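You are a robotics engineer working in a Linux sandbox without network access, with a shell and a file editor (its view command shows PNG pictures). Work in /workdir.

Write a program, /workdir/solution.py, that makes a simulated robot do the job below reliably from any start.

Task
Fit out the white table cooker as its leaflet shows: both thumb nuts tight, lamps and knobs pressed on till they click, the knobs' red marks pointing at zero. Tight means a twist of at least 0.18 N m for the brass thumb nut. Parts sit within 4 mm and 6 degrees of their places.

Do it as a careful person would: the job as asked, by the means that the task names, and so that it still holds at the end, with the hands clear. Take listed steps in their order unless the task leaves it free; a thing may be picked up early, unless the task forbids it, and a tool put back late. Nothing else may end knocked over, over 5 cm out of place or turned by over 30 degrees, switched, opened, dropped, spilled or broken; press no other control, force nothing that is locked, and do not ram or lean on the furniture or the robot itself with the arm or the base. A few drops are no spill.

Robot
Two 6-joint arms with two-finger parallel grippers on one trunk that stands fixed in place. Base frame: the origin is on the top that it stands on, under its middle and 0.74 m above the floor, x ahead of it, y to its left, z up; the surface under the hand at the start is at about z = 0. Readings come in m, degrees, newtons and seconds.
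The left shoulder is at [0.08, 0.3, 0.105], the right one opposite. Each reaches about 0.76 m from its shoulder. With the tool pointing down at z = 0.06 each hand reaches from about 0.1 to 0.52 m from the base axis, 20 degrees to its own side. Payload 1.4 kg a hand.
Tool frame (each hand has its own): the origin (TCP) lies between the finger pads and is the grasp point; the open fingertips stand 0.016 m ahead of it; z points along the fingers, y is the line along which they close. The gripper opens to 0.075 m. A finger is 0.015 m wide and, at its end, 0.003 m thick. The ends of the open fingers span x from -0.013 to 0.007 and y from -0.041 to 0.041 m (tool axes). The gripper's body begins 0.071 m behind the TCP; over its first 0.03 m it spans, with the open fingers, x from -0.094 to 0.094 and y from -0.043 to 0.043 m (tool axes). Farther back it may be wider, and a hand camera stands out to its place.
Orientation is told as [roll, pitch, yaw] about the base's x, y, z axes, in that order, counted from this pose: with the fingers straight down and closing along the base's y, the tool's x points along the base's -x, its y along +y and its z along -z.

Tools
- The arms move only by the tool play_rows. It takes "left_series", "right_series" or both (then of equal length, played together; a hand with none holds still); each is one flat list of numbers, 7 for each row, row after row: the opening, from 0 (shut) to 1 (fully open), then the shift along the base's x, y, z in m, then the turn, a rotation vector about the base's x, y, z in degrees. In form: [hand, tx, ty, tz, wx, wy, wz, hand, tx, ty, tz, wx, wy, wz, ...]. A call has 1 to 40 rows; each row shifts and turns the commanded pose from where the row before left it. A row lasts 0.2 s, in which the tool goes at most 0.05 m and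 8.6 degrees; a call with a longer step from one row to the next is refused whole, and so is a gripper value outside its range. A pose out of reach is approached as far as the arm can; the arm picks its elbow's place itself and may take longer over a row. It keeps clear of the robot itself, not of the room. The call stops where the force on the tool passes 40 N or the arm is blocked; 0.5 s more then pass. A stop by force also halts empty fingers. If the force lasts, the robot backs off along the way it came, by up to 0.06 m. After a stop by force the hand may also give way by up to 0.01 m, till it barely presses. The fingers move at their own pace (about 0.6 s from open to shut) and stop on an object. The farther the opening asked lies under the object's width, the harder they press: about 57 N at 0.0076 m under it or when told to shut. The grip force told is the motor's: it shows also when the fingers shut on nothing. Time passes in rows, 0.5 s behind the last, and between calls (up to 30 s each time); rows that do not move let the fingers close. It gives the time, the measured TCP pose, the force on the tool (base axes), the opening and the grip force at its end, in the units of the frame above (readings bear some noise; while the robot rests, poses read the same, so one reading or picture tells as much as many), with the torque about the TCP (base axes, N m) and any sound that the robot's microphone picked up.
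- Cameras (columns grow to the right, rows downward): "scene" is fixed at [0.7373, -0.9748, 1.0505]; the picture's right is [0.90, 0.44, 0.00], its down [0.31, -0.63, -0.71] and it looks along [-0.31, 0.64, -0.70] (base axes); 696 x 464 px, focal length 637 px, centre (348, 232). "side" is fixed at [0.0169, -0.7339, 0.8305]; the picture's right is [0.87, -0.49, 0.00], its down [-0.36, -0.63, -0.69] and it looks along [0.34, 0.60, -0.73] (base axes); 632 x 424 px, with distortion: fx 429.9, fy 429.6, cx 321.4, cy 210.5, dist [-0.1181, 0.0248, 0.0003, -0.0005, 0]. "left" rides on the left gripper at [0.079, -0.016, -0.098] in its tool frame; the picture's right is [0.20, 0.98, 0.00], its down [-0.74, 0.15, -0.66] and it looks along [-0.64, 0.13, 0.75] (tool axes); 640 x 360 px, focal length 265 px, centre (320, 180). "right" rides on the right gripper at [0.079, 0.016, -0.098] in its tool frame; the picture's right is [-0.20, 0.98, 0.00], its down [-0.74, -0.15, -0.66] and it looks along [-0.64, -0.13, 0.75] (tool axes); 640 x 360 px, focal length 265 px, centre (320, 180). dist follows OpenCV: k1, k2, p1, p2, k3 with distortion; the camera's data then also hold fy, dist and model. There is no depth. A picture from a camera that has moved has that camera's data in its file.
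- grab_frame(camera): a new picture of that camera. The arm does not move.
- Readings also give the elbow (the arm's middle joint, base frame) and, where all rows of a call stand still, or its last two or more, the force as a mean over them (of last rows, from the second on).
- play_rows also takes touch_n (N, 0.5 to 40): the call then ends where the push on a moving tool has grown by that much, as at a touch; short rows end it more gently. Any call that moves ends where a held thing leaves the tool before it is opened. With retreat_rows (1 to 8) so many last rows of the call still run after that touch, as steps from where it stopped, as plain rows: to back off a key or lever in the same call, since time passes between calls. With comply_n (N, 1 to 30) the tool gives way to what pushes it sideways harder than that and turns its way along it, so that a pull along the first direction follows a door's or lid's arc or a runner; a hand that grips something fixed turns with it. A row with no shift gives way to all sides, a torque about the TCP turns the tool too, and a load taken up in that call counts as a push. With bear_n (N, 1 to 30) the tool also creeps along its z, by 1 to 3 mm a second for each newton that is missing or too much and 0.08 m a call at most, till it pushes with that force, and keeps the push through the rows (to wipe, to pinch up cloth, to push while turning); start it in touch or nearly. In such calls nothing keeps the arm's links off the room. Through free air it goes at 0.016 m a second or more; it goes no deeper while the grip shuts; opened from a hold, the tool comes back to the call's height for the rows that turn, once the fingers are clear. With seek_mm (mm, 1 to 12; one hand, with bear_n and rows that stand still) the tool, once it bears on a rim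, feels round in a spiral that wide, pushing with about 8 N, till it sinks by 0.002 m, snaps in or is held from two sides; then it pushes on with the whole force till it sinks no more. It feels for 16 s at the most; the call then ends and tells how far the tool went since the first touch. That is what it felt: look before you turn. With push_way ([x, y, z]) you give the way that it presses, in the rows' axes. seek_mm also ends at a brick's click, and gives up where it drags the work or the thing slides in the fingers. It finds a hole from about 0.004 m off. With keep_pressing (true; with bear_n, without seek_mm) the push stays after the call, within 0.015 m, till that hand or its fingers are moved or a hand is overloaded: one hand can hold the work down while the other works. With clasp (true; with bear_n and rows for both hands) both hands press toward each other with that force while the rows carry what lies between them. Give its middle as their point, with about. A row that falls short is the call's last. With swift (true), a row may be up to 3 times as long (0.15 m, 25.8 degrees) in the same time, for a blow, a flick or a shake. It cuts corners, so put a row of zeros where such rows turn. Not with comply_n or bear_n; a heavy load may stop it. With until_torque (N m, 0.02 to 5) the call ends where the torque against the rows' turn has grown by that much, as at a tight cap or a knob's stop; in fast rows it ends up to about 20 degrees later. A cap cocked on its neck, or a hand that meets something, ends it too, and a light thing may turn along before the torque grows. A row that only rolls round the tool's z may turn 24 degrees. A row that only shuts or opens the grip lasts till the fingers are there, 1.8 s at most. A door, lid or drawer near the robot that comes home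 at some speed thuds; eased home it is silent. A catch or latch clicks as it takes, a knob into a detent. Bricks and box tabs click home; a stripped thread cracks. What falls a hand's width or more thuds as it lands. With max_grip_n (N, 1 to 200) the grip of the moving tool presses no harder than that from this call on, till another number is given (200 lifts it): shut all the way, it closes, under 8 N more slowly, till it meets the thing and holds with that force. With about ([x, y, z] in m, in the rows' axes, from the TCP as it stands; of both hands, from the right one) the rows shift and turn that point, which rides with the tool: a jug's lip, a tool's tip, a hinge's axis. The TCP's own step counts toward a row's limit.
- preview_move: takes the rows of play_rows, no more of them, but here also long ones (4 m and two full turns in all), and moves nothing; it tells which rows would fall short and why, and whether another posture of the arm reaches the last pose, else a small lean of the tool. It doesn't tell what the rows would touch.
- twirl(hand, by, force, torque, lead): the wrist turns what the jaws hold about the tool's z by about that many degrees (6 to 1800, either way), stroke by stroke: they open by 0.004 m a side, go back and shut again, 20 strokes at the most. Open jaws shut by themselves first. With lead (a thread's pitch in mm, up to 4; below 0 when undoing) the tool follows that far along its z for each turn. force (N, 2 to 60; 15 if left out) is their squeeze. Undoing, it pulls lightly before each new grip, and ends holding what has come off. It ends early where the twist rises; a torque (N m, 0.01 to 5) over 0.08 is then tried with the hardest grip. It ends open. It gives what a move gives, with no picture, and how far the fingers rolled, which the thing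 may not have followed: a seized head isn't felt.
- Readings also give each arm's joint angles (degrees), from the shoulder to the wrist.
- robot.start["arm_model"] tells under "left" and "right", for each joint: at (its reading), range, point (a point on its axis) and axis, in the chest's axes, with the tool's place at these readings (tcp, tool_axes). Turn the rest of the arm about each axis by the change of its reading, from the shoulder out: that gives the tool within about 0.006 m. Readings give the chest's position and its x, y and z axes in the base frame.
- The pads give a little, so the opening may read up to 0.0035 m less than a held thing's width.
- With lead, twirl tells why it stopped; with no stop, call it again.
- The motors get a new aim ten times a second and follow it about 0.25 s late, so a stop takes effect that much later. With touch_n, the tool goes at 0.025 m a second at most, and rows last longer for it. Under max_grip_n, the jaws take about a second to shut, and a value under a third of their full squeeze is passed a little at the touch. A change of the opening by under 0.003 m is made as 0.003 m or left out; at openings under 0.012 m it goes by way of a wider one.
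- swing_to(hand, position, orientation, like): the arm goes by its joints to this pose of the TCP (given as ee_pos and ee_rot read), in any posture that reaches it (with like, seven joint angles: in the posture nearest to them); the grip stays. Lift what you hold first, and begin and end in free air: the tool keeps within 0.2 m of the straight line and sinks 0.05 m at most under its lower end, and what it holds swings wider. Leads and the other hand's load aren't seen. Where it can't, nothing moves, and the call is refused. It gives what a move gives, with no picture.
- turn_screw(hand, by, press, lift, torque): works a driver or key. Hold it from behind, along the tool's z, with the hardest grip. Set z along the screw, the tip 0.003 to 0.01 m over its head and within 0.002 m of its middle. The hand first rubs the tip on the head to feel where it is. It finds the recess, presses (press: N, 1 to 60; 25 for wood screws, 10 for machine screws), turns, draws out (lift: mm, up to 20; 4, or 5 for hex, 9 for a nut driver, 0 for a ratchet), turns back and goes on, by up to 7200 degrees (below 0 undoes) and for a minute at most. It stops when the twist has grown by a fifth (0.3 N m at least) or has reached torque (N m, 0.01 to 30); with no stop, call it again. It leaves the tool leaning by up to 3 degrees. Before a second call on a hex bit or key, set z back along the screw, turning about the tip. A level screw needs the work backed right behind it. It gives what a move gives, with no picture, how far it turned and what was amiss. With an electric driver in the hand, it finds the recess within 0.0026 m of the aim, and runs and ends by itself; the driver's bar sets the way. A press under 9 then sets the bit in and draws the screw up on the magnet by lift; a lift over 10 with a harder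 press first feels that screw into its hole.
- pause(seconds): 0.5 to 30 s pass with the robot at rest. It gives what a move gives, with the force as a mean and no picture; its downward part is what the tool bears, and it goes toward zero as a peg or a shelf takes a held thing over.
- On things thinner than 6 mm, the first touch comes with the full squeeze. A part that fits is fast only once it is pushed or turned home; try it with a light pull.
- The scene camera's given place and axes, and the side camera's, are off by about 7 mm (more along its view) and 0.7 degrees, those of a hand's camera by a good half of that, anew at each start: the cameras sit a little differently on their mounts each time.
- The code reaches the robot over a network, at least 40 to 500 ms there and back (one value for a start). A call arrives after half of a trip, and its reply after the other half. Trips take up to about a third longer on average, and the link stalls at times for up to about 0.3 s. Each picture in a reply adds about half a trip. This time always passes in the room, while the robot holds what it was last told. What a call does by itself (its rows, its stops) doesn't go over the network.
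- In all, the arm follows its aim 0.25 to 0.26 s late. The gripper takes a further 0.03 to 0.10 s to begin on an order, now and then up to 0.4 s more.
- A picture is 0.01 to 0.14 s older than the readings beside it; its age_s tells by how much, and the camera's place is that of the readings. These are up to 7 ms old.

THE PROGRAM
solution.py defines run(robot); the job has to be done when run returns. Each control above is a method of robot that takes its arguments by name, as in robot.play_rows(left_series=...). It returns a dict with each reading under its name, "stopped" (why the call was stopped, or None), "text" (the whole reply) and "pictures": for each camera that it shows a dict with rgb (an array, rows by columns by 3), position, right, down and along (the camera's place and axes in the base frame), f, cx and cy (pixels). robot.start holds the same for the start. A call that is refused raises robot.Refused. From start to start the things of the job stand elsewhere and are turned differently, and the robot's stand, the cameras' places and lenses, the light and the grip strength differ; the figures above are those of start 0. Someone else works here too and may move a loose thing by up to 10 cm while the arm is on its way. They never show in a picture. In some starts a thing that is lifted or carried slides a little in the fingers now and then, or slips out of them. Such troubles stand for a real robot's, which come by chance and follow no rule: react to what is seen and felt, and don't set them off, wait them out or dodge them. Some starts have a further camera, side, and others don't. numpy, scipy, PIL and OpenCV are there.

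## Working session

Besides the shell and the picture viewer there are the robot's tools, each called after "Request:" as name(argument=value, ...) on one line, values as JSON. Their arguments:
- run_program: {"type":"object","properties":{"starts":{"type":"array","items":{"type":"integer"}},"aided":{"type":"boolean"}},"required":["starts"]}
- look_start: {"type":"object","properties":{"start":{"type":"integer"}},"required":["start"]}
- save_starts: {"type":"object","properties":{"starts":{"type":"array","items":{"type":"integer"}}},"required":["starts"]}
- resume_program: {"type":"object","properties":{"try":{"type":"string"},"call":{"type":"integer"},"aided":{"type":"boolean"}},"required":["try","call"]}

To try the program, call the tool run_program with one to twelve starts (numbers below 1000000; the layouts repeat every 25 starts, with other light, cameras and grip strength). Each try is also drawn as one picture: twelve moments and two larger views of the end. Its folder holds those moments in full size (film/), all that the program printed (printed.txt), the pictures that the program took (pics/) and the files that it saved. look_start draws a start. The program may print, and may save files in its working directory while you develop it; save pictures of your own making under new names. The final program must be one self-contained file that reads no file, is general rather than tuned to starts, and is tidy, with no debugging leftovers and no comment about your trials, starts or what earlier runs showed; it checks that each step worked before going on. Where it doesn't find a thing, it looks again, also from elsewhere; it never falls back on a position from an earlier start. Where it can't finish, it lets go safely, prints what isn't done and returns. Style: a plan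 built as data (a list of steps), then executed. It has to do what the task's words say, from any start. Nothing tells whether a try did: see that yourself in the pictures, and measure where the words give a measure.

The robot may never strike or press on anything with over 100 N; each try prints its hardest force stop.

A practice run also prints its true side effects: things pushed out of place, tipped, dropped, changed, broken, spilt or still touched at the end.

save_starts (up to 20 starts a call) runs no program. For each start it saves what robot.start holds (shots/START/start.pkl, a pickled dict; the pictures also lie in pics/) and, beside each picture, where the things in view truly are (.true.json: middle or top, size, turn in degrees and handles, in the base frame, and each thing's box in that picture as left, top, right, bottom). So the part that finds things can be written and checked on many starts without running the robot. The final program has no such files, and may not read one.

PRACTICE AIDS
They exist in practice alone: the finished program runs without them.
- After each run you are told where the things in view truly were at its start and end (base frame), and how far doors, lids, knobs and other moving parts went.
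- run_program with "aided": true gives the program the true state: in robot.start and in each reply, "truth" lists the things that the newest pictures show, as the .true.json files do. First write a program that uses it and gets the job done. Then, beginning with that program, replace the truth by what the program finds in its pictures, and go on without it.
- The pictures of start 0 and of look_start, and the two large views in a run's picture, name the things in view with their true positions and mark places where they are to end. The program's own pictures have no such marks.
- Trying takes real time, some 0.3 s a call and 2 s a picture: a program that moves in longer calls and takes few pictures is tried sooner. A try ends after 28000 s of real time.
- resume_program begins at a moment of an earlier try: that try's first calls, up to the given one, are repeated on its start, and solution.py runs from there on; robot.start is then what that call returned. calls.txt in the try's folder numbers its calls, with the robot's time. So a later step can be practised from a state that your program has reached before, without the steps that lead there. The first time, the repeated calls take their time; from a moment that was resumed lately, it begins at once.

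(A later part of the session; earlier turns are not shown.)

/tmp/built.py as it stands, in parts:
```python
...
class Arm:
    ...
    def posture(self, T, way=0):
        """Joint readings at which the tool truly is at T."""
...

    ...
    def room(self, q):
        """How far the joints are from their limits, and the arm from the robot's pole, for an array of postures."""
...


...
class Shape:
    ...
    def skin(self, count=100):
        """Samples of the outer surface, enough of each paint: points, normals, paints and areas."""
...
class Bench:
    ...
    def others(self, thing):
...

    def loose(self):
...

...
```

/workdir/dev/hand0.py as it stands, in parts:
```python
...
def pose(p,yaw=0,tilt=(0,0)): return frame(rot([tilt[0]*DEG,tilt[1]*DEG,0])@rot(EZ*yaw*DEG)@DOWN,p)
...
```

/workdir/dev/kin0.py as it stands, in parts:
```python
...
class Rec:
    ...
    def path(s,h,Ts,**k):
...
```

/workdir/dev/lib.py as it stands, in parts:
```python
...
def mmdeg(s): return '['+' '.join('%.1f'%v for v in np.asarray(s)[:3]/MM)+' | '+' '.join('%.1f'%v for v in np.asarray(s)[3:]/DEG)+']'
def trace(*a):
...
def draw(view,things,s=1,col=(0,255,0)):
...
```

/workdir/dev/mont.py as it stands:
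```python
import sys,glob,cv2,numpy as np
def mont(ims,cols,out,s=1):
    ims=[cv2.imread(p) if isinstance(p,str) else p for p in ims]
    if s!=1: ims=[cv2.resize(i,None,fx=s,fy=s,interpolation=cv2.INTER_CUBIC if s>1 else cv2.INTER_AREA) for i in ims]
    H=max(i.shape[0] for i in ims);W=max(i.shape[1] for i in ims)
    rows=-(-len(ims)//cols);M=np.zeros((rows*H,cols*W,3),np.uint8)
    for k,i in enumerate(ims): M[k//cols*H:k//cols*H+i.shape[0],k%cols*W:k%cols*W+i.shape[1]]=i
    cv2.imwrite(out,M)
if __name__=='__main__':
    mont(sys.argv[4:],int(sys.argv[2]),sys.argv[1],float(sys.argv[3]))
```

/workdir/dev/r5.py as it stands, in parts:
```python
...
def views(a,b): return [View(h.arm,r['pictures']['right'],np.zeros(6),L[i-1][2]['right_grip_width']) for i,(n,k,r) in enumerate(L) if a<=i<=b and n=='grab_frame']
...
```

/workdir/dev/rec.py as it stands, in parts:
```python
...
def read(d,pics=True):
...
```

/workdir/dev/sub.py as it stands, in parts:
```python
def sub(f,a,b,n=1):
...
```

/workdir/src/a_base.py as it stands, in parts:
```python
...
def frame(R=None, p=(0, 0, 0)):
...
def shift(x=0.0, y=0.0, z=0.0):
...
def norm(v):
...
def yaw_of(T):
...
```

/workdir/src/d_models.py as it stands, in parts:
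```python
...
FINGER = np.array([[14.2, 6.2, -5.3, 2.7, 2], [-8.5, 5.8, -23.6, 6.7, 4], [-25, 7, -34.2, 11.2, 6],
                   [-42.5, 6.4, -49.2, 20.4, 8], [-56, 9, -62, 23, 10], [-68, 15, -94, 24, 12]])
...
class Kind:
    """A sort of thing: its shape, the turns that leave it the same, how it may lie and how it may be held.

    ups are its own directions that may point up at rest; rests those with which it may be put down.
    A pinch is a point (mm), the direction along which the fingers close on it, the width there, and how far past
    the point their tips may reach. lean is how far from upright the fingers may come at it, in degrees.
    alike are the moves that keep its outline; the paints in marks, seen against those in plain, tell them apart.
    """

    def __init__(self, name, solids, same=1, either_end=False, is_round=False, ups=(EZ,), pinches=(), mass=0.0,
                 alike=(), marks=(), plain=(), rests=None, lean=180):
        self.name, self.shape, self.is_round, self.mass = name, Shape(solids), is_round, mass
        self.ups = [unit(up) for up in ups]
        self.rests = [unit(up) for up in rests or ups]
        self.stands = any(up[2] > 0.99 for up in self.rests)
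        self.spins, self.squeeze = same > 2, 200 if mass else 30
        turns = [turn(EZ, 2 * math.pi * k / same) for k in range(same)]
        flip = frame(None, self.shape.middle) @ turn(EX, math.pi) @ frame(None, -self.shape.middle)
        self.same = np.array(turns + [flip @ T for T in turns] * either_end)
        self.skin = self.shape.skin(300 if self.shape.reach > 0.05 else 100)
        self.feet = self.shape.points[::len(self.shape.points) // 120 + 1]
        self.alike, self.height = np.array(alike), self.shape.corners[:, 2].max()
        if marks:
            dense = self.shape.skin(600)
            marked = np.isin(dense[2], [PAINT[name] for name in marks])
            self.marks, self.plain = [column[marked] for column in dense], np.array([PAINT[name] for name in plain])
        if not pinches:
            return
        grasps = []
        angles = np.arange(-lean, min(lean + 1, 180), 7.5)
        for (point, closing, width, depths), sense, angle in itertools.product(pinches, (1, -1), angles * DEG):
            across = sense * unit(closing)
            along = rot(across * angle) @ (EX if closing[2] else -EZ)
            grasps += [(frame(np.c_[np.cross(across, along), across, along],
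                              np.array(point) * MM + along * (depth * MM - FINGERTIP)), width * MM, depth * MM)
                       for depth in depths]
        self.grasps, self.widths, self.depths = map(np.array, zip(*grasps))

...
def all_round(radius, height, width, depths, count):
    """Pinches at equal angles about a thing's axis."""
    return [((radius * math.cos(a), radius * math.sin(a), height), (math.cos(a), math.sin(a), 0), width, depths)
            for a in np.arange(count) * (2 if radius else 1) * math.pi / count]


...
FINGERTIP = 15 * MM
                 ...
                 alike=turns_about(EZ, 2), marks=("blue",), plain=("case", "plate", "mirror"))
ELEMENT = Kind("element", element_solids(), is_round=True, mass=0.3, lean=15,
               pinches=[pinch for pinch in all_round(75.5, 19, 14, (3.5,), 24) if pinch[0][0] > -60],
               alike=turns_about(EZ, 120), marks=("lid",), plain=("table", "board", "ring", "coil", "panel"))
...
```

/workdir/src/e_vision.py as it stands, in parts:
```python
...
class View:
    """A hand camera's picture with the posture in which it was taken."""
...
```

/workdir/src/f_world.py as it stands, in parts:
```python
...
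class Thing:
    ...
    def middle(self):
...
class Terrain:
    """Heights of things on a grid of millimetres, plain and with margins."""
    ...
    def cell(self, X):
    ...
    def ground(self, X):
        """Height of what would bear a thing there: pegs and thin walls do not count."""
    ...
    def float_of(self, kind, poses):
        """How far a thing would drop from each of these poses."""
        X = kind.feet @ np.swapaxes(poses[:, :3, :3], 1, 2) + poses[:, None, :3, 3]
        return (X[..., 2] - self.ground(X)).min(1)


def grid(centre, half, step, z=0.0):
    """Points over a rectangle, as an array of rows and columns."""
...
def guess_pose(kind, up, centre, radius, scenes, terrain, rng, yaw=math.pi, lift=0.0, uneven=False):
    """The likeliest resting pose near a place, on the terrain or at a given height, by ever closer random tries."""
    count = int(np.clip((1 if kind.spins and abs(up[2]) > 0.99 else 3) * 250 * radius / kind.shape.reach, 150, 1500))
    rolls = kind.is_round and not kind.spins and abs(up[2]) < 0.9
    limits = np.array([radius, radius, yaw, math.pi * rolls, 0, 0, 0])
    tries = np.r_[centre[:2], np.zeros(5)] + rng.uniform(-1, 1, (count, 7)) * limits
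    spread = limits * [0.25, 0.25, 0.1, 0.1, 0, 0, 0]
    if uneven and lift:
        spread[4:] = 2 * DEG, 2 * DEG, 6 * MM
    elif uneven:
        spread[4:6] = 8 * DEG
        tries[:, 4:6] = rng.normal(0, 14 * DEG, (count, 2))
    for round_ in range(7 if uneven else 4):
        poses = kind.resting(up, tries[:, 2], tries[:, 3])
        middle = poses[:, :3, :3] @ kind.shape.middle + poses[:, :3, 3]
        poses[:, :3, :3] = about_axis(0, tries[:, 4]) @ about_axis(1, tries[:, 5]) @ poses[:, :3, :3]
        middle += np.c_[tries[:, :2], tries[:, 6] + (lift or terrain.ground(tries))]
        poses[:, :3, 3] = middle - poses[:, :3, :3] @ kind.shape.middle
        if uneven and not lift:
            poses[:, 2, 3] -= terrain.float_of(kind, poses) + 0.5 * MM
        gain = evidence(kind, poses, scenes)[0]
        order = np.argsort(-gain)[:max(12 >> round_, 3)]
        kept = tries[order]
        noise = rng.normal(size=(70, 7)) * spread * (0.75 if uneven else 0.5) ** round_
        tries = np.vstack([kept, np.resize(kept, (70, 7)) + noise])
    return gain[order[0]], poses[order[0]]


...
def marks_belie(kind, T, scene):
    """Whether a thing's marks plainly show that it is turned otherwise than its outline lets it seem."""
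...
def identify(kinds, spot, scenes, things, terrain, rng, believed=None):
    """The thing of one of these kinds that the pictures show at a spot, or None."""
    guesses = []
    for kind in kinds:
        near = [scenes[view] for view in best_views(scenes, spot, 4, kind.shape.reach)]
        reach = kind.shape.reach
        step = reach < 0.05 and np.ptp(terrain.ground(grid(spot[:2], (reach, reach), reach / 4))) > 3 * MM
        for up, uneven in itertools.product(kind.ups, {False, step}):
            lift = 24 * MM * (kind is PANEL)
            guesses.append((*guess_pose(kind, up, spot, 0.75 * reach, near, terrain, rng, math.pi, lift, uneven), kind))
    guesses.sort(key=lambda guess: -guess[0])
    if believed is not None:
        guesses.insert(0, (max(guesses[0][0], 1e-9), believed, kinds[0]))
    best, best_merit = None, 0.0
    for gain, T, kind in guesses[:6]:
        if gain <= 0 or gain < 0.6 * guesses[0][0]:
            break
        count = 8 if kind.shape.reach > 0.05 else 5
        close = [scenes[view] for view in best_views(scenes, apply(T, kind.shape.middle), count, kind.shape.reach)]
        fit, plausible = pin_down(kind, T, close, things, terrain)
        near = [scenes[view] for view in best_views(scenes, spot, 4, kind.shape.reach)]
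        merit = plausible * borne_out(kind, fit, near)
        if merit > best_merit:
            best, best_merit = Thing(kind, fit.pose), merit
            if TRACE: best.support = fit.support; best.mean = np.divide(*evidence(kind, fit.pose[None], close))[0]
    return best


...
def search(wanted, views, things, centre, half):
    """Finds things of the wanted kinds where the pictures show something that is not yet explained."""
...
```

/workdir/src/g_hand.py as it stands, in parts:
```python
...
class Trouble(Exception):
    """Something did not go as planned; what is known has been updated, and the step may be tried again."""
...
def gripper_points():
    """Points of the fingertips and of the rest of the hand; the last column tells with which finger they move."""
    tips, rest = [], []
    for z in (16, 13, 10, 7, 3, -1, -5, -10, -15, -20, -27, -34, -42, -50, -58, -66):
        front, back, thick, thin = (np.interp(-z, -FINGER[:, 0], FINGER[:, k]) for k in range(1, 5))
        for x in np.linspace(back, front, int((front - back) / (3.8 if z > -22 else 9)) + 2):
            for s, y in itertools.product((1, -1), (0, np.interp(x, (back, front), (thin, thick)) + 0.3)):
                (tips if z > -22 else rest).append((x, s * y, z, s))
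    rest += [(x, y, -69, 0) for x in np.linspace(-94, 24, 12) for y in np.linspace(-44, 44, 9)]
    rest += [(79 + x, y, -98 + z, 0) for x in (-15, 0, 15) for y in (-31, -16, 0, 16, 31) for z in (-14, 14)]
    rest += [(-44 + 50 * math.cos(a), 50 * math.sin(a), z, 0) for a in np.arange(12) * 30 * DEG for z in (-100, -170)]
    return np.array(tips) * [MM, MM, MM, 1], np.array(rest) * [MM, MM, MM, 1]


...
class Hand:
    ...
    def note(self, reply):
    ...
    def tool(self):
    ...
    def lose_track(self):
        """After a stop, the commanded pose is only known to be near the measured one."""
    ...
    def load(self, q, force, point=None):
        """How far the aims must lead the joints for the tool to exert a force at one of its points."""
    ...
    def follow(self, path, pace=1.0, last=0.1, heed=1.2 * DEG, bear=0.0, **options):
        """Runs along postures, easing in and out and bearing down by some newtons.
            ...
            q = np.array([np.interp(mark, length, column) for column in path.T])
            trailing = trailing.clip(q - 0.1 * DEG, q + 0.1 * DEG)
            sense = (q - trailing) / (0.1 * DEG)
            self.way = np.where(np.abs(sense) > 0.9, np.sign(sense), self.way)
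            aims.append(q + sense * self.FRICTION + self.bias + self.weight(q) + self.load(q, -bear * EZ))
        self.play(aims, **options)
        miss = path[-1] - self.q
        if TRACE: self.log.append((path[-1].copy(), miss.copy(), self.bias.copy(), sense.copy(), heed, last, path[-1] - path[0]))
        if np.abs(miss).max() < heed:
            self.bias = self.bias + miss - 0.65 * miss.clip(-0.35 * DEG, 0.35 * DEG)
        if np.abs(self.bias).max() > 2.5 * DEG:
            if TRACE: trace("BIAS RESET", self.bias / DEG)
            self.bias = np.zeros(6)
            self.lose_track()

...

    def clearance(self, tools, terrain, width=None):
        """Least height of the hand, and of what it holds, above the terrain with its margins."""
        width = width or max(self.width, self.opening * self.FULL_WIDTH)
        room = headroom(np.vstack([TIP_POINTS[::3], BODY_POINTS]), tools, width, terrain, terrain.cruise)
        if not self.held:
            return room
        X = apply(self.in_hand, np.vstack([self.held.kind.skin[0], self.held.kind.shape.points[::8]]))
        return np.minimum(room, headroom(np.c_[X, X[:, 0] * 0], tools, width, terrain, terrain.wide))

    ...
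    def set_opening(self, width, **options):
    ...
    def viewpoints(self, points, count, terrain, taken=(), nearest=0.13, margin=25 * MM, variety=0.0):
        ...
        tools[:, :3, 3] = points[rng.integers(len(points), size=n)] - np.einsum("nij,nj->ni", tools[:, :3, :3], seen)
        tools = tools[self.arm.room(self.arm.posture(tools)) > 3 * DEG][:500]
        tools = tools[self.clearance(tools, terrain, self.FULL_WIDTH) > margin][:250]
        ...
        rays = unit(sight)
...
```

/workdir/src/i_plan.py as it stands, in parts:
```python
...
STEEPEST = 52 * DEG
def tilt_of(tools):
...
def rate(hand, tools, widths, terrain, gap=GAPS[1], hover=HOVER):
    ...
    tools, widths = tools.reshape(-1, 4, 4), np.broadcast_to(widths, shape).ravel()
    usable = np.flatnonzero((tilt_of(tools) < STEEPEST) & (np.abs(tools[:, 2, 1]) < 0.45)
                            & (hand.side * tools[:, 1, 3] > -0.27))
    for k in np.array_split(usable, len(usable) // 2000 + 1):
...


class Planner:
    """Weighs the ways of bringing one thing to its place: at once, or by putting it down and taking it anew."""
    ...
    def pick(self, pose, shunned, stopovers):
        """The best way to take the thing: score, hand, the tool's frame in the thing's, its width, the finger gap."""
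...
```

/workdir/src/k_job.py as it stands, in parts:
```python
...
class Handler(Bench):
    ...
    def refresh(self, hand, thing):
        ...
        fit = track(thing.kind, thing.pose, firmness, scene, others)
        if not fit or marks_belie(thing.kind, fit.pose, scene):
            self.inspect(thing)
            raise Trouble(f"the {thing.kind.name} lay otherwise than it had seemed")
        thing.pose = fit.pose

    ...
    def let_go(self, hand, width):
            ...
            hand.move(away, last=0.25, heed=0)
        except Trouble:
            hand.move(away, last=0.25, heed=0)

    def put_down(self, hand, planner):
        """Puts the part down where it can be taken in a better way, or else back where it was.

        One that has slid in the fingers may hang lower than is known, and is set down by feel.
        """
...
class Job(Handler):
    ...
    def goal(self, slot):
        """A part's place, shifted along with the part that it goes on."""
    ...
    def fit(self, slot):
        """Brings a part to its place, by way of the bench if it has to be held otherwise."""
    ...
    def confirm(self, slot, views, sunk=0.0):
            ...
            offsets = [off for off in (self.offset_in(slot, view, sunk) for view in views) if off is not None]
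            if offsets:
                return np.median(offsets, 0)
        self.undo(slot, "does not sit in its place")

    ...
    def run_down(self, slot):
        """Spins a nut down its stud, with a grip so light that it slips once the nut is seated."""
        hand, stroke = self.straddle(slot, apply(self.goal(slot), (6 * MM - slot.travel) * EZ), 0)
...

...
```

View /workdir/v/a.png

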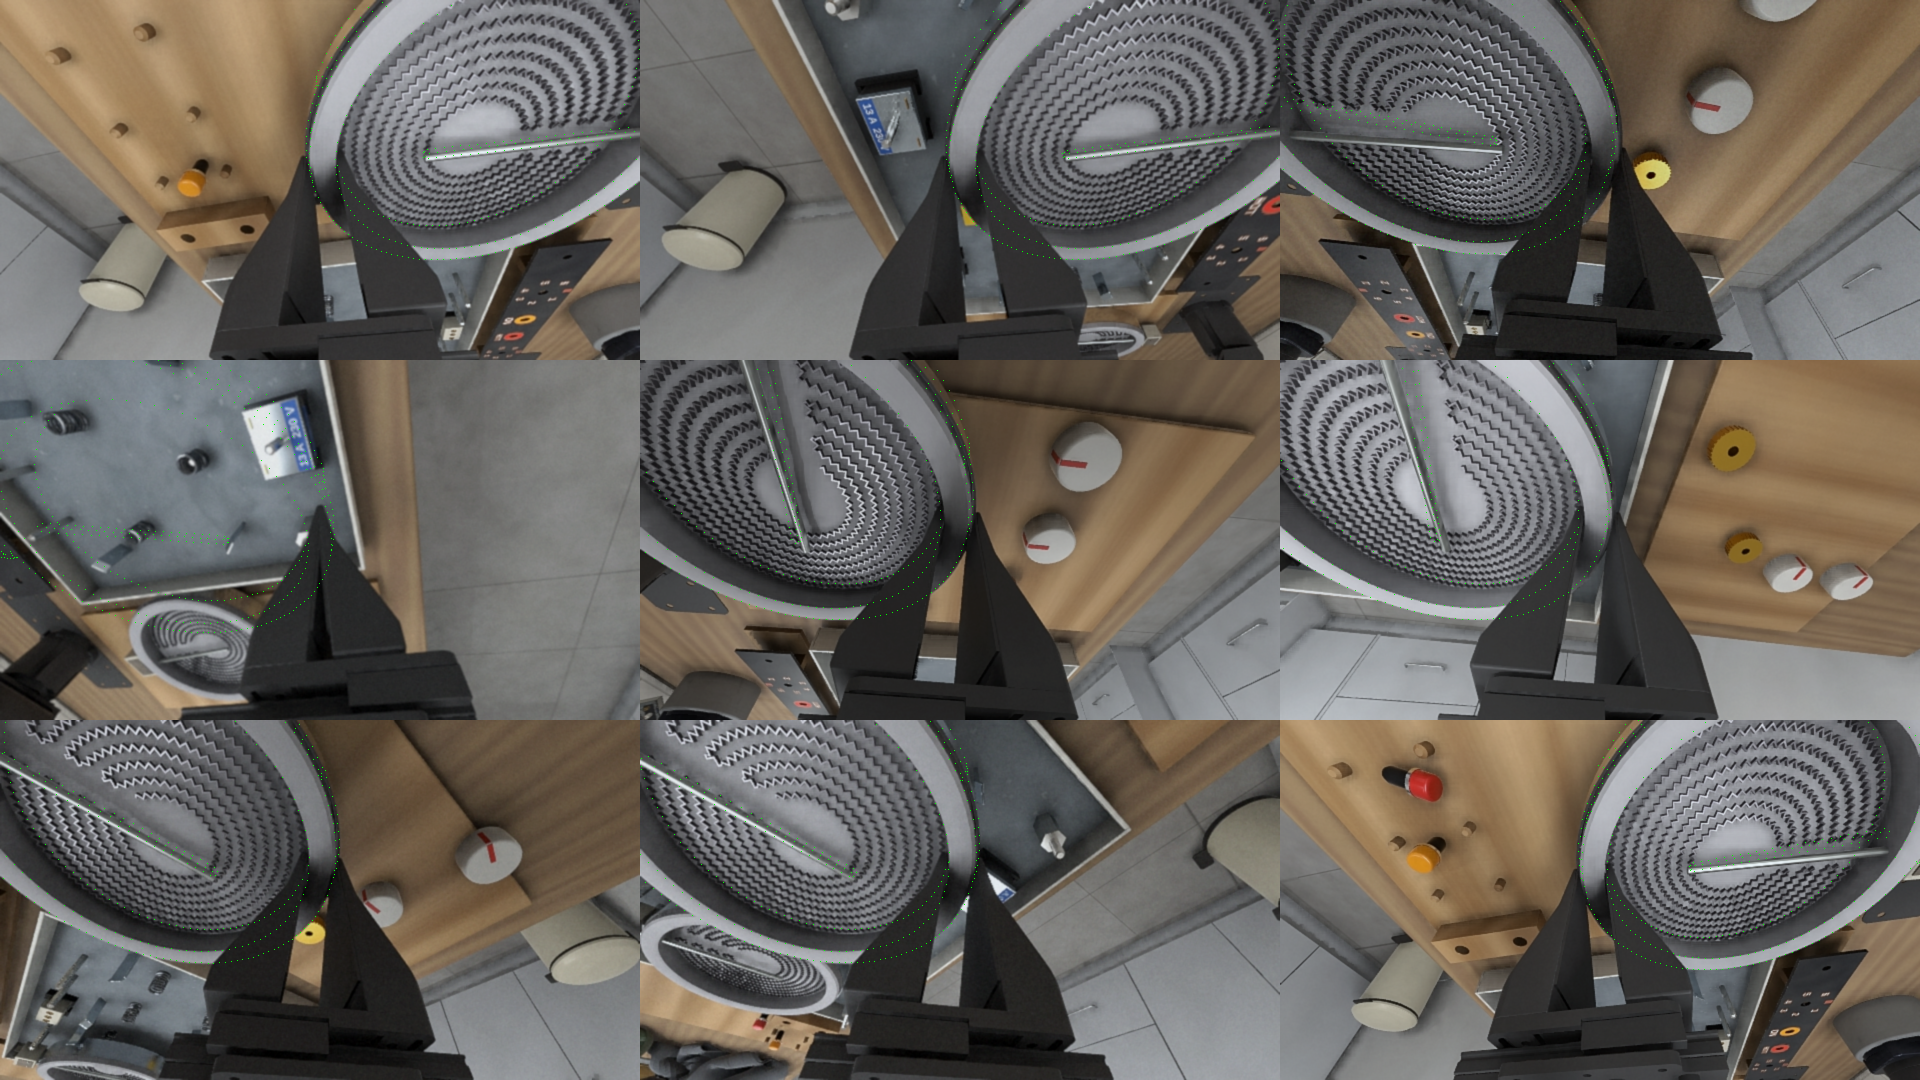

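```bash
cd /workdir; export OMP_NUM_THREADS=1; awk '/===== 18 /{p=1} /===== 20 /{p=0} p' runs/028_start142/trace.txt | grep -v "pan sup\|track\|twist" | cut -c1-210 | head -70; for d in runs/02[2-8]_start*; do echo -n "$(grep -c 'still turns' $d/trace.txt) "; done
```

```text
 788 ===== 18 run down left thumb nut try 1 t 1545 real 2970
 791 straddle left 245 tilt 0 [-0.5 -2.1 2.5 | 0.0 -0.4 -0.1]
 793 STOP stopped in row 28 (left hand): the torque grew by the amount asked; the commanded pose is now the measured one [-0.03, -0.13, 0.04] 0.0238
 795 ===== 19 tighten left thumb nut try 1 t 1567 real 3007
 799 straddle left 245 tilt 0 [-0.5 1.3 1.1 | -0.3 0.1 0.8]
 819 TROUBLE the nut still turns 
 819 ===== 18 run down left thumb nut try 2 t 1602 real 3080
 822 straddle left 245 tilt 0 [-0.0 1.4 1.0 | -0.2 -0.1 0.2]
 824 STOP stopped in row 28 (left hand): the torque grew by the amount asked; the commanded pose is now the measured one [-0.03, 0.01, 0.03] 0.024
 826 ===== 19 tighten left thumb nut try 2 t 1619 real 3110
 830 straddle left 245 tilt 0 [2.1 -2.0 3.4 | -0.1 -0.4 0.0]
 850 TROUBLE the nut still turns 
 850 ===== 18 run down left thumb nut try 3 t 1654 real 3182
 853 straddle left 245 tilt 0 [-2.4 -1.6 22.5 | -1.5 -1.0 0.0]
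 855 STOP stopped in row 26 (left hand): the torque grew by the amount asked; the commanded pose is now the measured one [-0.06, 0.12, 0.07] 0.0253
 857 ===== 19 tighten left thumb nut try 3 t 1674 real 3230
 861 straddle left 245 tilt 0 [-0.9 -0.5 -1.0 | -0.1 0.1 -0.1]
 881 TROUBLE the nut still turns 
 881 ===== 18 run down left thumb nut try 4 t 1709 real 3296
 884 straddle left 245 tilt 0 [0.7 -0.2 2.1 | -0.0 -0.2 -0.2]
 886 STOP stopped in row 28 (left hand): the torque grew by the amount asked; the commanded pose is now the measured one [-0.11, -0.09, 0.03] 0.0235
 888 ===== 19 tighten left thumb nut try 4 t 1726 real 3327
 892 straddle left 245 tilt 0 [-0.5 2.0 -2.2 | 0.1 0.4 0.5]
 912 TROUBLE the nut still turns 
 912 ===== 18 run down left thumb nut try 5 t 1761 real 3404
 915 straddle left 245 tilt 0 [0.0 0.1 1.0 | 0.0 -0.1 -0.1]
 917 STOP stopped in row 27 (left hand): the torque grew by the amount asked; the commanded pose is now the measured one [-0.02, 0.03, 0.01] 0.0253
 919 ===== 19 tighten left thumb nut try 5 t 1780 real 3444
 923 straddle left 245 tilt 0 [-0.1 -1.2 1.0 | -0.1 -0.1 0.1]
 943 TROUBLE the nut still turns 
 943 ===== 18 run down left thumb nut try 6 t 1815 real 3522
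 946 straddle left 245 tilt 0 [1.0 -0.9 0.5 | -0.2 -0.2 -0.1]
 948 STOP stopped in row 28 (left hand): the torque grew by the amount asked; the commanded pose is now the measured one [-0.06, -0.06, 0.04] 0.0238
 950 ===== 19 tighten left thumb nut try 6 t 1834 real 3563
 954 straddle left 245 tilt 0 [0.4 -0.8 -0.8 | 0.2 -0.0 -0.1]
 974 TROUBLE the nut still turns 
 974 ===== 18 run down left thumb nut try 7 t 1868 real 3646
 977 straddle left 245 tilt 0 [1.3 1.1 1.6 | -0.2 -0.4 -0.0]
 979 STOP stopped in row 26 (left hand): the torque grew by the amount asked; the commanded pose is now the measured one [-0.03, 0.09, 0.1] 0.025
 981 ===== 19 tighten left thumb nut try 7 t 1889 real 3690
 986 straddle left 245 tilt 0 [-0.9 -1.2 -0.1 | 0.1 0.0 -0.1]
1006 TROUBLE the nut still turns 
1006 ===== 18 run down left thumb nut try 8 t 1925 real 3779
1009 straddle left 245 tilt 0 [1.4 0.6 1.0 | 0.0 -0.1 -0.0]
1011 STOP stopped in row 28 (left hand): the torque grew by the amount asked; the commanded pose is now the measured one [-0.02, -0.1, 0.03] 0.0235
1013 ===== 19 tighten left thumb nut try 8 t 1944 real 3817
1017 straddle left 245 tilt 0 [-0.7 -0.6 -1.0 | -0.2 -0.0 0.1]
1037 TROUBLE the nut still turns 
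1037 ===== 18 run down left thumb nut try 9 t 1979 real 3908
1040 straddle left 245 tilt 0 [1.5 1.8 2.6 | -0.2 -0.4 0.2]
1042 STOP stopped in row 25 (left hand): the torque grew by the amount asked; the commanded pose is now the measured one [-0.01, 0.04, 0.01] 0.0238
1044 ===== 19 tighten left thumb nut try 9 t 1998 real 3949
1048 straddle left 245 tilt 0 [-2.3 -0.5 -3.6 | 0.1 0.4 -0.2]
1065 CHECK left thumb nut [-0.5 -0.3 -0.3 | 0.0 -0.0 -0.0]
1065 CHECK left thumb nut [-0.1 -0.0 -0.9 | 0.0 0.0 0.3]
1065 CHECK left thumb nut [1.0 0.6 2.6 | -0.0 0.0 -0.7]
2 0 2 2 0 0 0 2 0 0 0 0 0 1 1 1 0 1 1 1 0 0 0 0 1 0 1 0 1 1 0 2 0 0 1 1 0 0 2 0 0 9 0 
```

```bash
cd /workdir; cp -r src /tmp/src_028; cat dev/sub.py; python3 - <<'E'
import sys;sys.path.insert(0,'dev')
from sub import sub
# element pinches on the flats
sub('d_models.py','''    the point their tips may reach. lean is how far from upright the fingers may come at it, in degrees.
''','''    the point their tips may reach. lean is how far from upright the fingers may come at it, in degrees, and
    aside how far from their tips' middle they take it, toward the side where the pads widen.
''')
sub('d_models.py','rests=None, lean=180):','rests=None, lean=180, aside=0):')
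sub('d_models.py','''            grasps += [(frame(np.c_[np.cross(across, along), across, along],
                              np.array(point) * MM + along * (depth * MM - FINGERTIP)), width * MM, depth * MM)
                       for depth in depths]
''','''            pinched = frame(np.c_[np.cross(across, along), across, along], np.array(point) * MM)
            grasps += [(pinched @ shift(aside * MM, 0, depth * MM - FINGERTIP), width * MM, depth * MM)
                       for depth in depths]
''')
sub('d_models.py','''    """Pinches at equal angles about a thing's axis."""''','''    """Pinches at equal angles about a thing's axis; on a wall, at the middles of its flats."""''')
sub('d_models.py','''for a in np.arange(count) * (2 if radius else 1) * math.pi / count]''','''for a in (2 * np.arange(count) + 1 if radius else np.arange(count)) * math.pi / count]''')
sub('d_models.py','''mass=0.3, lean=15,
               pinches=[pinch for pinch in all_round(75.5, 19, 14, (3.5,), 24) if pinch[0][0] > -60],''','''mass=0.3, lean=15, aside=5,
               pinches=[pinch for pinch in all_round(74.3, 19, 14, (5.5,), 16) if pinch[0][0] > -60],''')
# hand
sub('g_hand.py','''        front, back, thick, thin = (np.interp(-z, -FINGER[:, 0], FINGER[:, k]) for k in range(1, 5))
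''','''        front, thick, thin = (np.interp(-z, -FINGER[:, 0], FINGER[:, k]) for k in (1, 3, 4))
        back = np.interp(-z, -FINGER[[0, -1], 0], FINGER[[0, -1], 2])
''')
sub('g_hand.py','''        if np.abs(miss).max() < heed:
''','''        if np.abs(miss).max() > 10 * DEG:
            self.lose_track()
            raise Trouble(f"the {self.name} arm has not got where it was sent")
        if np.abs(miss).max() < heed:
''')
sub('g_hand.py','''    def clearance(self, tools, terrain, width=None):''','''    def keeps_off(self, tools):
        """Which tool frames leave the other arm enough room."""
        ends = np.stack([tools[:, :3, 3], tools[:, :3, 3] - tools[:, :3, :3] @ WRIST_TO_TCP])
        away = np.linalg.norm((ends - self.arm.shoulder * [1, -1, 1])[..., :2], axis=-1)
        return (away > 0.2).all(0) & (self.side * tools[:, 1, 3] > -0.27)

    def clearance(self, tools, terrain, width=None):''')
sub('g_hand.py','''        tools = tools[self.arm.room(self.arm.posture(tools)) > 3 * DEG][:500]''','''        tools = tools[(self.arm.room(self.arm.posture(tools)) > 3 * DEG) & self.keeps_off(tools)][:500]''')
sub('i_plan.py','''    usable = np.flatnonzero((tilt_of(tools) < STEEPEST) & (np.abs(tools[:, 2, 1]) < 0.45)
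                            & (hand.side * tools[:, 1, 3] > -0.27))''','''    usable = np.flatnonzero((tilt_of(tools) < STEEPEST) & (np.abs(tools[:, 2, 1]) < 0.45) & hand.keeps_off(tools))''')
# job
sub('k_job.py','''            except Trouble:
                if TRACE: trace("STOP", hand.reply["stopped"], hand.reply[hand.name + "_moment"], hand.width)
                break
            if TRACE: trace("stroke", _, hand.reply[hand.name + "_moment"], hand.reply[hand.name + "_contact_force"], "grip", hand.reply[hand.name + "_grip_force"], mmdeg(gap(hand.tool, hand.arm.tool(stroke[-1], hand.way))))
            hand.set_opening(width + self.WIDE)
            hand.follow(stroke[::-1], 1.25)
''','''            except Trouble as stop:
                if "torque" not in str(stop):
                    raise
            reached = np.abs(stroke[:, 5] - hand.q[5]).argmin()
            if TRACE: trace("stroke", _, reached * 5, hand.reply["stopped"] and "STOP", hand.reply[hand.name + "_moment"], hand.reply[hand.name + "_contact_force"], mmdeg(gap(hand.tool, hand.arm.tool(stroke[reached], hand.way))))
            if abs(hand.q[5] - stroke[0, 5]) < 60 * DEG:
                break
            hand.set_opening(width + self.WIDE)
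            hand.follow(stroke[reached::-1], 1.25)
''')
sub('k_job.py','''"""Spins a nut down its stud, with a grip so light that it slips once the nut is seated."""''','''"""Spins a nut down its stud with a grip light enough to slip, until it resists early in a stroke."""''')
sub('k_job.py','''        if not fit or marks_belie(thing.kind, fit.pose, scene):
            return None
        angle''','''        if not fit or thing.kind.mass and fit.support < 0.5 or marks_belie(thing.kind, fit.pose, scene):
            return None
        angle''')
sub('k_job.py','''            if offsets:
                return np.median(offsets, 0)''','''            if len(offsets) > len(views) / 2 * bool(slot.kind.mass):
                return np.median(offsets, 0)''')
E
grep -h STOP runs/02[2-8]_start*/trace.txt | grep -o "row [0-9]*" | sort -k2 -n | uniq -c | tr '\n' ' '; cat dev/q6.py
```

```text
def sub(f,a,b,n=1):
    s=open('/workdir/src/'+f).read(); assert s.count(a)>=1,(f,a); assert n==0 or s.count(a)==n,(f,a,s.count(a)); open('/workdir/src/'+f,'w').write(s.replace(a,b))
      1 row 4       1 row 5       8 row 6       1 row 7       3 row 8       6 row 9       4 row 10       4 row 11       2 row 12       3 row 14       3 row 16       4 row 17       7 row 18       5 row 19       5 row 20       5 row 21       4 row 22       1 row 24       3 row 25       2 row 26       4 row 27       6 row 28       2 row 29       5 row 31       6 row 32       3 row 33       5 row 34       4 row 35 # offline: plan things lying at random places, following stopovers. args: slot indices
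from lib import *
import lib
rng=np.random.default_rng(int(sys.argv[1]))
for idx in map(int,sys.argv[2:]):
  slot=PLAN[idx][1];n=0;t0=time.time();hist=collections.Counter()
  for s in (100,101,102,103,104,105,106,107,108):
      try: job,_=pickle.load(open('runs/022_start%d/ck_%02d.pkl'%(s,idx),'rb'))
      except Exception: continue
      for up in slot.kind.ups:
        things=[t for t in job.things if t.kind is not slot.kind or t.slot];ter=Terrain(things)
        while True:
            xy=np.array([rng.uniform(.17,.5),rng.choice([-1,1])*rng.uniform(.22,.5),0]);r=slot.kind.shape.reach*.8
            g=ter.height(grid(xy[:2],(r,r),.002))
            if np.ptp(g)<1e-4 and g.min()>-.001: break
        pose=shift(xy[0],xy[1],g.min())@slot.kind.resting(up,rng.uniform(0,6.3),rng.uniform(0,6.3)*slot.kind.is_round)
        out=[];ok=False
        for k in range(5):
            pl=Planner(job.hands,slot,job.goal(slot),ter)
            score,hand,grasp,width,play=pl.pick(pose,[],k)
            q=pl.rate_goals(hand,grasp[None],width).max()
            out.append('%s %.2f tilt %.0f q %.2f'%(hand.name[0],score,tilt_of(pose@grasp)/DEG,q))
            if score<-2: break
            if q>pl.enough-.4*k: ok=True;break
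            pose=pl.stopover(hand,grasp[None],np.array([width]),np.ones(1))[3]
            if pose is None: break
        hist[k if ok else 'fail']+=1
        if not ok and pose is not None:
            tools=(pose@slot.kind.same)[:,None]@slot.kind.grasps
            out.append(str([round(rate(h,tools,slot.kind.widths,ter).max(),2) for h in job.hands]))
            c=ter.cell(pose[:3,3]);im=cv2.applyColorMap((ter.top[max(c[0]-100,0):c[0]+100,max(c[1]-100,0):c[1]+100].clip(-.01,.05)*4000+40).astype(np.uint8),cv2.COLORMAP_JET)
            for p in apply(pose,slot.kind.feet): q_=ter.cell(p);im[q_[0]-max(c[0]-100,0),q_[1]-max(c[1]-100,0)]=255
            cv2.imwrite('/tmp/f_%d_%d_%d.png'%(idx,s,n),im);n+=1
        if not ok or k>2 or q<.3: print(s,slot.name,up.round(1),xy[:2].round(2),' -> '.join(out),flush=True)
  print('##',slot.name,dict(hist),'%.0f s'%(time.time()-t0),flush=True)
```

```bash
cd /workdir; export OMP_NUM_THREADS=1; python3 - <<'E'
import sys;sys.path.insert(0,'dev')
from sub import sub
sub('f_world.py','''        """How far a thing would drop from each of these poses."""
        X = kind.feet @ np.swapaxes(poses[:, :3, :3], 1, 2) + poses[:, None, :3, 3]
        return (X[..., 2] - self.ground(X)).min(1)
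''','''        """How far a thing would drop from each of these poses. Pegs and thin walls bear only a large thing."""
        points, layer = (kind.skin[0], self.wide) if kind.mass else (kind.feet, self.firm)
        X = points @ np.swapaxes(poses[:, :3, :3], 1, 2) + poses[:, None, :3, 3]
        return (X[..., 2] - layer[self.cell(X)]).min(1)
''')
sub('f_world.py','''    elif uneven:
        spread[4:6] = 8 * DEG
        tries[:, 4:6] = rng.normal(0, 14 * DEG, (count, 2))
''','''    elif uneven:
        steepest = min(14 * DEG, 0.015 / kind.shape.reach)
        spread[4:6] = 0.6 * steepest
        tries[:, 4:6] = rng.normal(0, steepest, (count, 2))
''')
sub('f_world.py','''        step = reach < 0.05 and np.ptp(terrain.ground(grid(spot[:2], (reach, reach), reach / 4))) > 3 * MM
        for up, uneven in itertools.product(kind.ups, {False, step}):
            lift = 24 * MM * (kind is PANEL)
''','''        step = reach > 0.05 or np.ptp(terrain.ground(grid(spot[:2], (reach, reach), reach / 4))) > 3 * MM
        for up, uneven in itertools.product(kind.ups, {False, step}):
            lift = 24 * MM * (kind is PANEL and not uneven)
''')
E
grep -n "guess_pose" src/*.py; cat > dev/r22.py <<'E'
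# search for things in recorded views: run ck calls... 
from lib import *
import lib,rec
lib.TRACE=2
d='runs/'+sys.argv[1];job,_=pickle.load(open(d+'/ck_%02d.pkl'%int(sys.argv[2]),'rb'));kind=PLAN[int(sys.argv[2])][1].kind
L=[e for e in rec.read(d,False) if 'refused' not in e[2]];views=[]
for m in range(int(sys.argv[3]),int(sys.argv[4])+1):
    if L[m][0]!='grab_frame': continue
    h=[x for x in job.hands if x.name==L[m][1]['camera']][0];h.note(L[m-1][2]);p=L[m][2]['pictures'][h.name];p['rgb']=cv2.imdecode(p['rgb'],1);views.append(View(h.arm,p,h.way,h.width))
c=np.array(list(map(float,sys.argv[5:7])));th=min([t for t in job.loose() if t.kind is kind],key=lambda t:norm(t.middle[:2]-c));job.things.remove(th)
t0=time.time();F=search([kind],views,job.things,c,(.13,.13));print([(f.kind.name,f.middle,f.pose[2,:3],yaw_of(f.pose)/DEG,f.support) for f in F],time.time()-t0)
ims=[draw(v,F) for v in views];ims+=[ims[0]*0]*(-len(ims)%3);cv2.imwrite('v/a.png',np.vstack([np.hstack(ims[k:k+3]) for k in range(0,len(ims),3)]))
E
python3 dev/r22.py 028_start131 11 449 462 0.39 -0.153
```

```text
src/f_world.py:150:def guess_pose(kind, up, centre, radius, scenes, terrain, rng, yaw=math.pi, lift=0.0, uneven=False):
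src/f_world.py:300:            guesses.append((*guess_pose(kind, up, spot, 0.75 * reach, near, terrain, rng, math.pi, lift, uneven), kind))
src/h_survey.py:31:                guess = guess_pose(PAN, EZ, centre, 0.12, [scene], None, rng, 0.35, 5 * MM, True)[1]
   try element [ 302. -227.   46.] [ 0.01 -0.08  1.  ] gain 254556 mean 3.71 support 0.60 count 1298
   try element [ 302. -253.   21.] [0. 0. 1.] gain 220137 mean 3.77 support 0.21 count 1112
peak [ 357. -235.   29.] 3.5 element
[('element', array([ 0.302, -0.227,  0.046]), array([ 0.009, -0.077,  0.997]), 0.3022225451954995, np.float64(0.6024085842525125))] 1.0259966850280762
```

View /workdir/v/a.png

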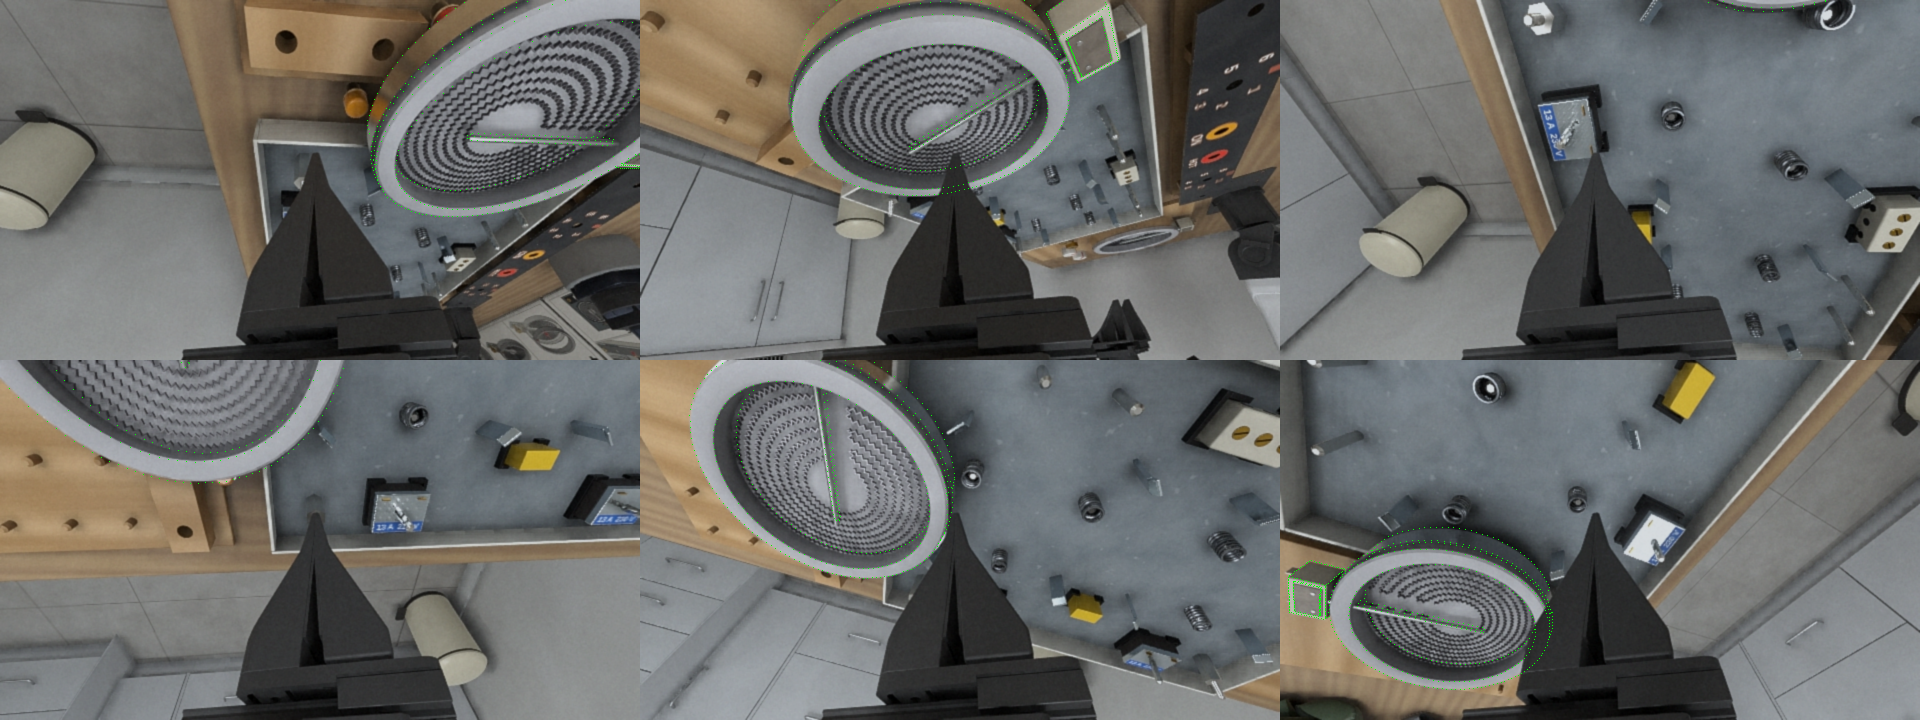

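```bash
cd /workdir; export OMP_NUM_THREADS=1; cat dev/r4.py; cat > dev/r23.py <<'E'
# best goal quality and first pick for each fit step over recorded checkpoints
from lib import *
import lib
if len(sys.argv)>2:
    for _f in sorted(glob.glob(sys.argv[2]+'/[gi]_*.py')): exec(compile(open(_f).read(),_f,'exec'))
for i,(a,slot,*_) in enumerate(PLAN):
    if a!='fit': continue
    Q=[]
    for d in sorted(glob.glob(sys.argv[1])):
        try: job,_=pickle.load(open(d+'/ck_%02d.pkl'%i,'rb'))
        except Exception: continue
        for h in job.hands: h.__class__=Hand
        c=[t for t in job.loose() if t.kind is slot.kind]
        if not c: continue
        th=c[0];pl=Planner(job.hands,slot,job.goal(slot),Terrain(job.others(th)))
        Q.append((max(q.max() for q in pl.at_goal.values()),pl.pick(th.pose,[],0)[0]))
    Q=np.array(Q);print(i,slot.name,'goal',Q[:,0].round(1),'pick',Q[:,1].round(1),flush=True)
E
(python3 dev/r23.py 'runs/028_start*' > /tmp/new.txt 2>&1 &  python3 dev/r23.py 'runs/028_start*' /tmp/src_028 > /tmp/old.txt 2>&1; wait); paste -d'\n' /tmp/old.txt /tmp/new.txt
```

```text
# re-run the survey's search and compare with what the run had found
from lib import *
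import lib
for d in sys.argv[1:]:
    d=glob.glob('runs/'+d)[0]
    fixed,views,_=pickle.load(open(d+'/survey.pkl','rb'));job,_=pickle.load(open(d+'/ck_00.pkl','rb'));t=time.time()
    th=[Thing(KINDS[n],p) for n,p in fixed];F=search(PARTS,views,th,th[0].pose[:2,3]-(.03,0),(.23,.56))
    old=job.loose();want=list(PARTS)
    for f in F: want.remove(f.kind)
    near=lambda a,L:[b for b in L if b.kind is a.kind and norm(a.middle-b.middle)<.004]
    print(d[-3:],'%.0fs'%(time.time()-t),'missing',[k.name for k in want],'new',[(f.kind.name,(f.middle/MM).round()) for f in F if not near(f,old)],'gone',[(f.kind.name,(f.middle/MM).round()) for f in old if not near(f,F)],flush=True)
0 spring 1 goal [1.5 1.5 1.5 1.5 1.5 1.5 1.5 1.5 1.5 1.5] pick [1.5 0.7 1.4 1.4 1.4 1.4 1.4 0.4 1.5 0.3]
0 spring 1 goal [1.5 1.5 1.5 1.5 1.5 1.5 1.5 1.5 1.5 1.5] pick [1.5 0.7 1.4 1.4 1.4 1.4 1.4 0.1 1.5 0.3]
1 spring 2 goal [1.5 1.5 1.5 1.5 1.5 1.5 1.5 1.5 1.5 1.5] pick [1.5 0.7 1.5 1.5 1.5 1.5 0.3 0.4 0.3 0.3]
1 spring 2 goal [1.5 1.5 1.5 1.5 1.5 1.5 1.5 1.5 1.5 1.5] pick [ 1.5  0.7  1.5  1.5  1.5  1.5 -0.1  0.1  0.3  0.3]
2 spring 3 goal [1.5 1.5 1.5 1.5 1.5 1.5 1.5 1.5 1.5 1.5] pick [0.4 0.7 1.5 1.4 1.4 1.5 0.3 0.4 0.3 0.3]
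2 spring 3 goal [1.5 1.5 1.5 1.5 1.5 1.5 1.5 1.5 1.5 1.5] pick [ 0.6  0.7  1.5  1.4  1.4  1.5 -0.1  0.1  0.2  0.3]
3 spring 4 goal [1.5 1.5 1.5 1.5 1.5 1.5 1.5 1.5 1.5 1.5] pick [0.7 0.7 0.3 0.4 1.5 1.5 0.1 0.4 0.3 0.3]
3 spring 4 goal [1.5 1.5 1.5 1.5 1.5 1.5 1.5 1.5 1.5 1.5] pick [ 0.7  0.7  0.1  0.1  1.5  1.5 -0.1  0.1  0.2  0.3]
4 spring 5 goal [1.5 1.5 1.5 1.5 1.5 1.5 1.5 1.5 1.5 1.5] pick [0.7 0.7 0.3 0.4 1.5 1.5 0.1 0.4 0.1 0.3]
4 spring 5 goal [1.5 1.5 1.5 1.5 1.5 1.5 1.5 1.5 1.5 1.5] pick [ 0.7  0.7  0.1  0.1  1.5  1.5 -0.1  0.1 -0.2  0.3]
5 spring 6 goal [1.5 1.5 1.5 1.5 1.5 1.5 1.5 1.5 1.5 1.5] pick [ 0.7  0.7 -0.2  0.4  1.4  0.6  0.6  0.4  0.3  0.7]
5 spring 6 goal [1.5 1.5 1.5 1.5 1.5 1.5 1.5 1.5 1.5 1.5] pick [ 0.7  0.7 -0.8  0.5  1.4  0.4  0.6  0.1 -0.2  0.6]
6 capacitor goal [1.5 1.5 1.5 1.5 1.5 1.5 1.5 1.5 1.5 1.5] pick [ 1.5  1.5  1.5  1.4  1.5  1.5 -0.1  1.5  1.5  1.4]
6 capacitor goal [1.5 1.5 1.5 1.5 1.5 1.5 1.5 1.5 1.5 1.5] pick [ 1.5  1.5  1.5  1.4  1.5  1.5 -0.1  1.5  1.5  1.4]
7 terminal block goal [1.5 1.5 1.5 1.5 1.5 1.5 1.5 1.5 1.5 1.5] pick [ 1.5  1.5 -0.1  1.5  1.5  1.3  1.5  1.5  1.5  1.5]
7 terminal block goal [1.5 1.5 1.5 1.5 1.5 1.5 1.5 1.5 1.5 1.5] pick [ 1.5  1.5 -0.1  1.5  1.5  1.3  1.5  1.5  1.5  1.5]
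8 right regulator goal [1.5 1.5 1.5 1.5 1.5 1.5 1.5 1.5 1.5 1.5] pick [1.  1.3 1.  1.  0.8 1.1 1.2 1.  0.9 0.8]
8 right regulator goal [1.5 1.5 1.5 1.5 1.5 1.5 1.5 1.5 1.5 1.5] pick [1.  1.3 1.  1.  0.8 1.1 1.2 1.  0.9 0.8]
9 left regulator goal [1.5 1.5 1.5 1.5 1.5 1.5 1.5 1.5 1.5 1.5] pick [1.2 0.8 1.4 0.8 0.8 1.5 1.  1.5 1.3 1.3]
9 left regulator goal [1.5 1.5 1.5 1.5 1.5 1.5 1.5 1.5 1.5 1.5] pick [1.2 0.8 1.4 0.8 0.8 1.5 1.  1.5 1.3 1.3]
11 right element goal [1.5 1.5 1.5 1.5 1.5 1.5 1.5 1.5 1.5 1.5] pick [1.5 1.5 1.5 1.5 1.5 1.5 1.5 1.5 1.5 1.5]
11 right element goal [1.5 1.5 1.5 1.5 1.5 1.5 1.5 1.5 1.5 1.5] pick [1.5 1.5 1.5 1.5 1.5 1.5 1.5 1.5 1.5 1.5]
12 left element goal [1.5 1.5 1.5 1.5 1.5 1.5 1.5 1.5 1.5] pick [1.5 1.5 1.5 1.5 1.5 1.5 1.5 1.5 1.5]
12 left element goal [1.5 1.5 1.5 1.5 1.5 1.5 1.5 1.5 1.5] pick [1.5 1.5 1.5 1.5 1.5 1.5 1.5 1.5 1.5]
13 control panel goal [1.  0.9 0.8 0.9 0.9 1.  1.  1.  1. ] pick [0.8 0.9 0.8 0.8 0.9 0.9 0.8 0.8 0.6]
13 control panel goal [1.  0.9 0.8 0.8 0.9 1.  1.  1.  1. ] pick [0.8 0.9 0.8 0.8 0.9 0.9 0.8 0.8 0.6]
14 right thumb nut goal [1.5 1.5 1.5 1.5 1.5 1.5 1.5 1.5 1.5] pick [ 0.8  0.8  0.8  0.8 -0.1  0.8  0.8  0.8  0.5]
14 right thumb nut goal [1.5 1.5 1.5 1.5 1.5 1.5 1.5 1.5 1.5] pick [ 0.7  0.8  0.8  0.8 -0.1  0.8  0.8  0.8  0.6]
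17 left thumb nut goal [1.5 1.5 1.5 1.5 1.5 1.5 1.5 1.4] pick [1.5 1.5 1.5 0.8 1.5 1.5 1.5 1.3]
17 left thumb nut goal [1.5 1.5 1.5 1.5 1.5 1.5 1.5 1.4] pick [1.5 1.5 1.5 0.8 1.5 1.5 1.5 1.3]
20 orange lamp goal [1.4 1.4 1.3 1.3 1.3 1.4 1.3 1.4] pick [1.4 1.4 0.4 1.3 1.3 1.2 0.6 1.4]
20 orange lamp goal [1.4 1.4 1.3 1.3 1.3 1.4 1.3 1.4] pick [1.4 1.4 0.4 1.3 1.3 1.2 0.6 1.4]
22 red lamp goal [1.4 1.4 1.2 1.3 1.2 1.2 1.4 1.2 1.2] pick [1.3 1.3 0.9 1.  1.2 0.6 1.2 1.2 1.2]
22 red lamp goal [1.4 1.4 1.2 1.3 1.2 1.2 1.4 1.2 1.2] pick [1.3 1.4 0.9 1.  1.2 0.6 1.2 1.2 1.2]
24 right knob goal [1.5 1.5 1.5 1.5 1.5 1.5 1.5 1.5 1.5] pick [0.9 0.7 0.7 0.8 0.5 0.7 0.8 0.8 0.4]
24 right knob goal [1.5 1.5 1.5 1.5 1.5 1.5 1.5 1.5 1.5] pick [0.9 0.7 0.7 0.8 0.4 0.7 0.7 0.7 0.4]
27 left knob goal [1.5 1.5 1.4 1.5 1.5 1.5 1.5 1.5 1.4] pick [1.4 1.3 1.3 1.3 1.3 1.4 1.3 1.1 1.2]
27 left knob goal [1.5 1.5 1.4 1.5 1.5 1.5 1.5 1.5 1.4] pick [1.4 1.3 1.3 1.3 1.3 1.4 1.3 1.2 1.2]
```

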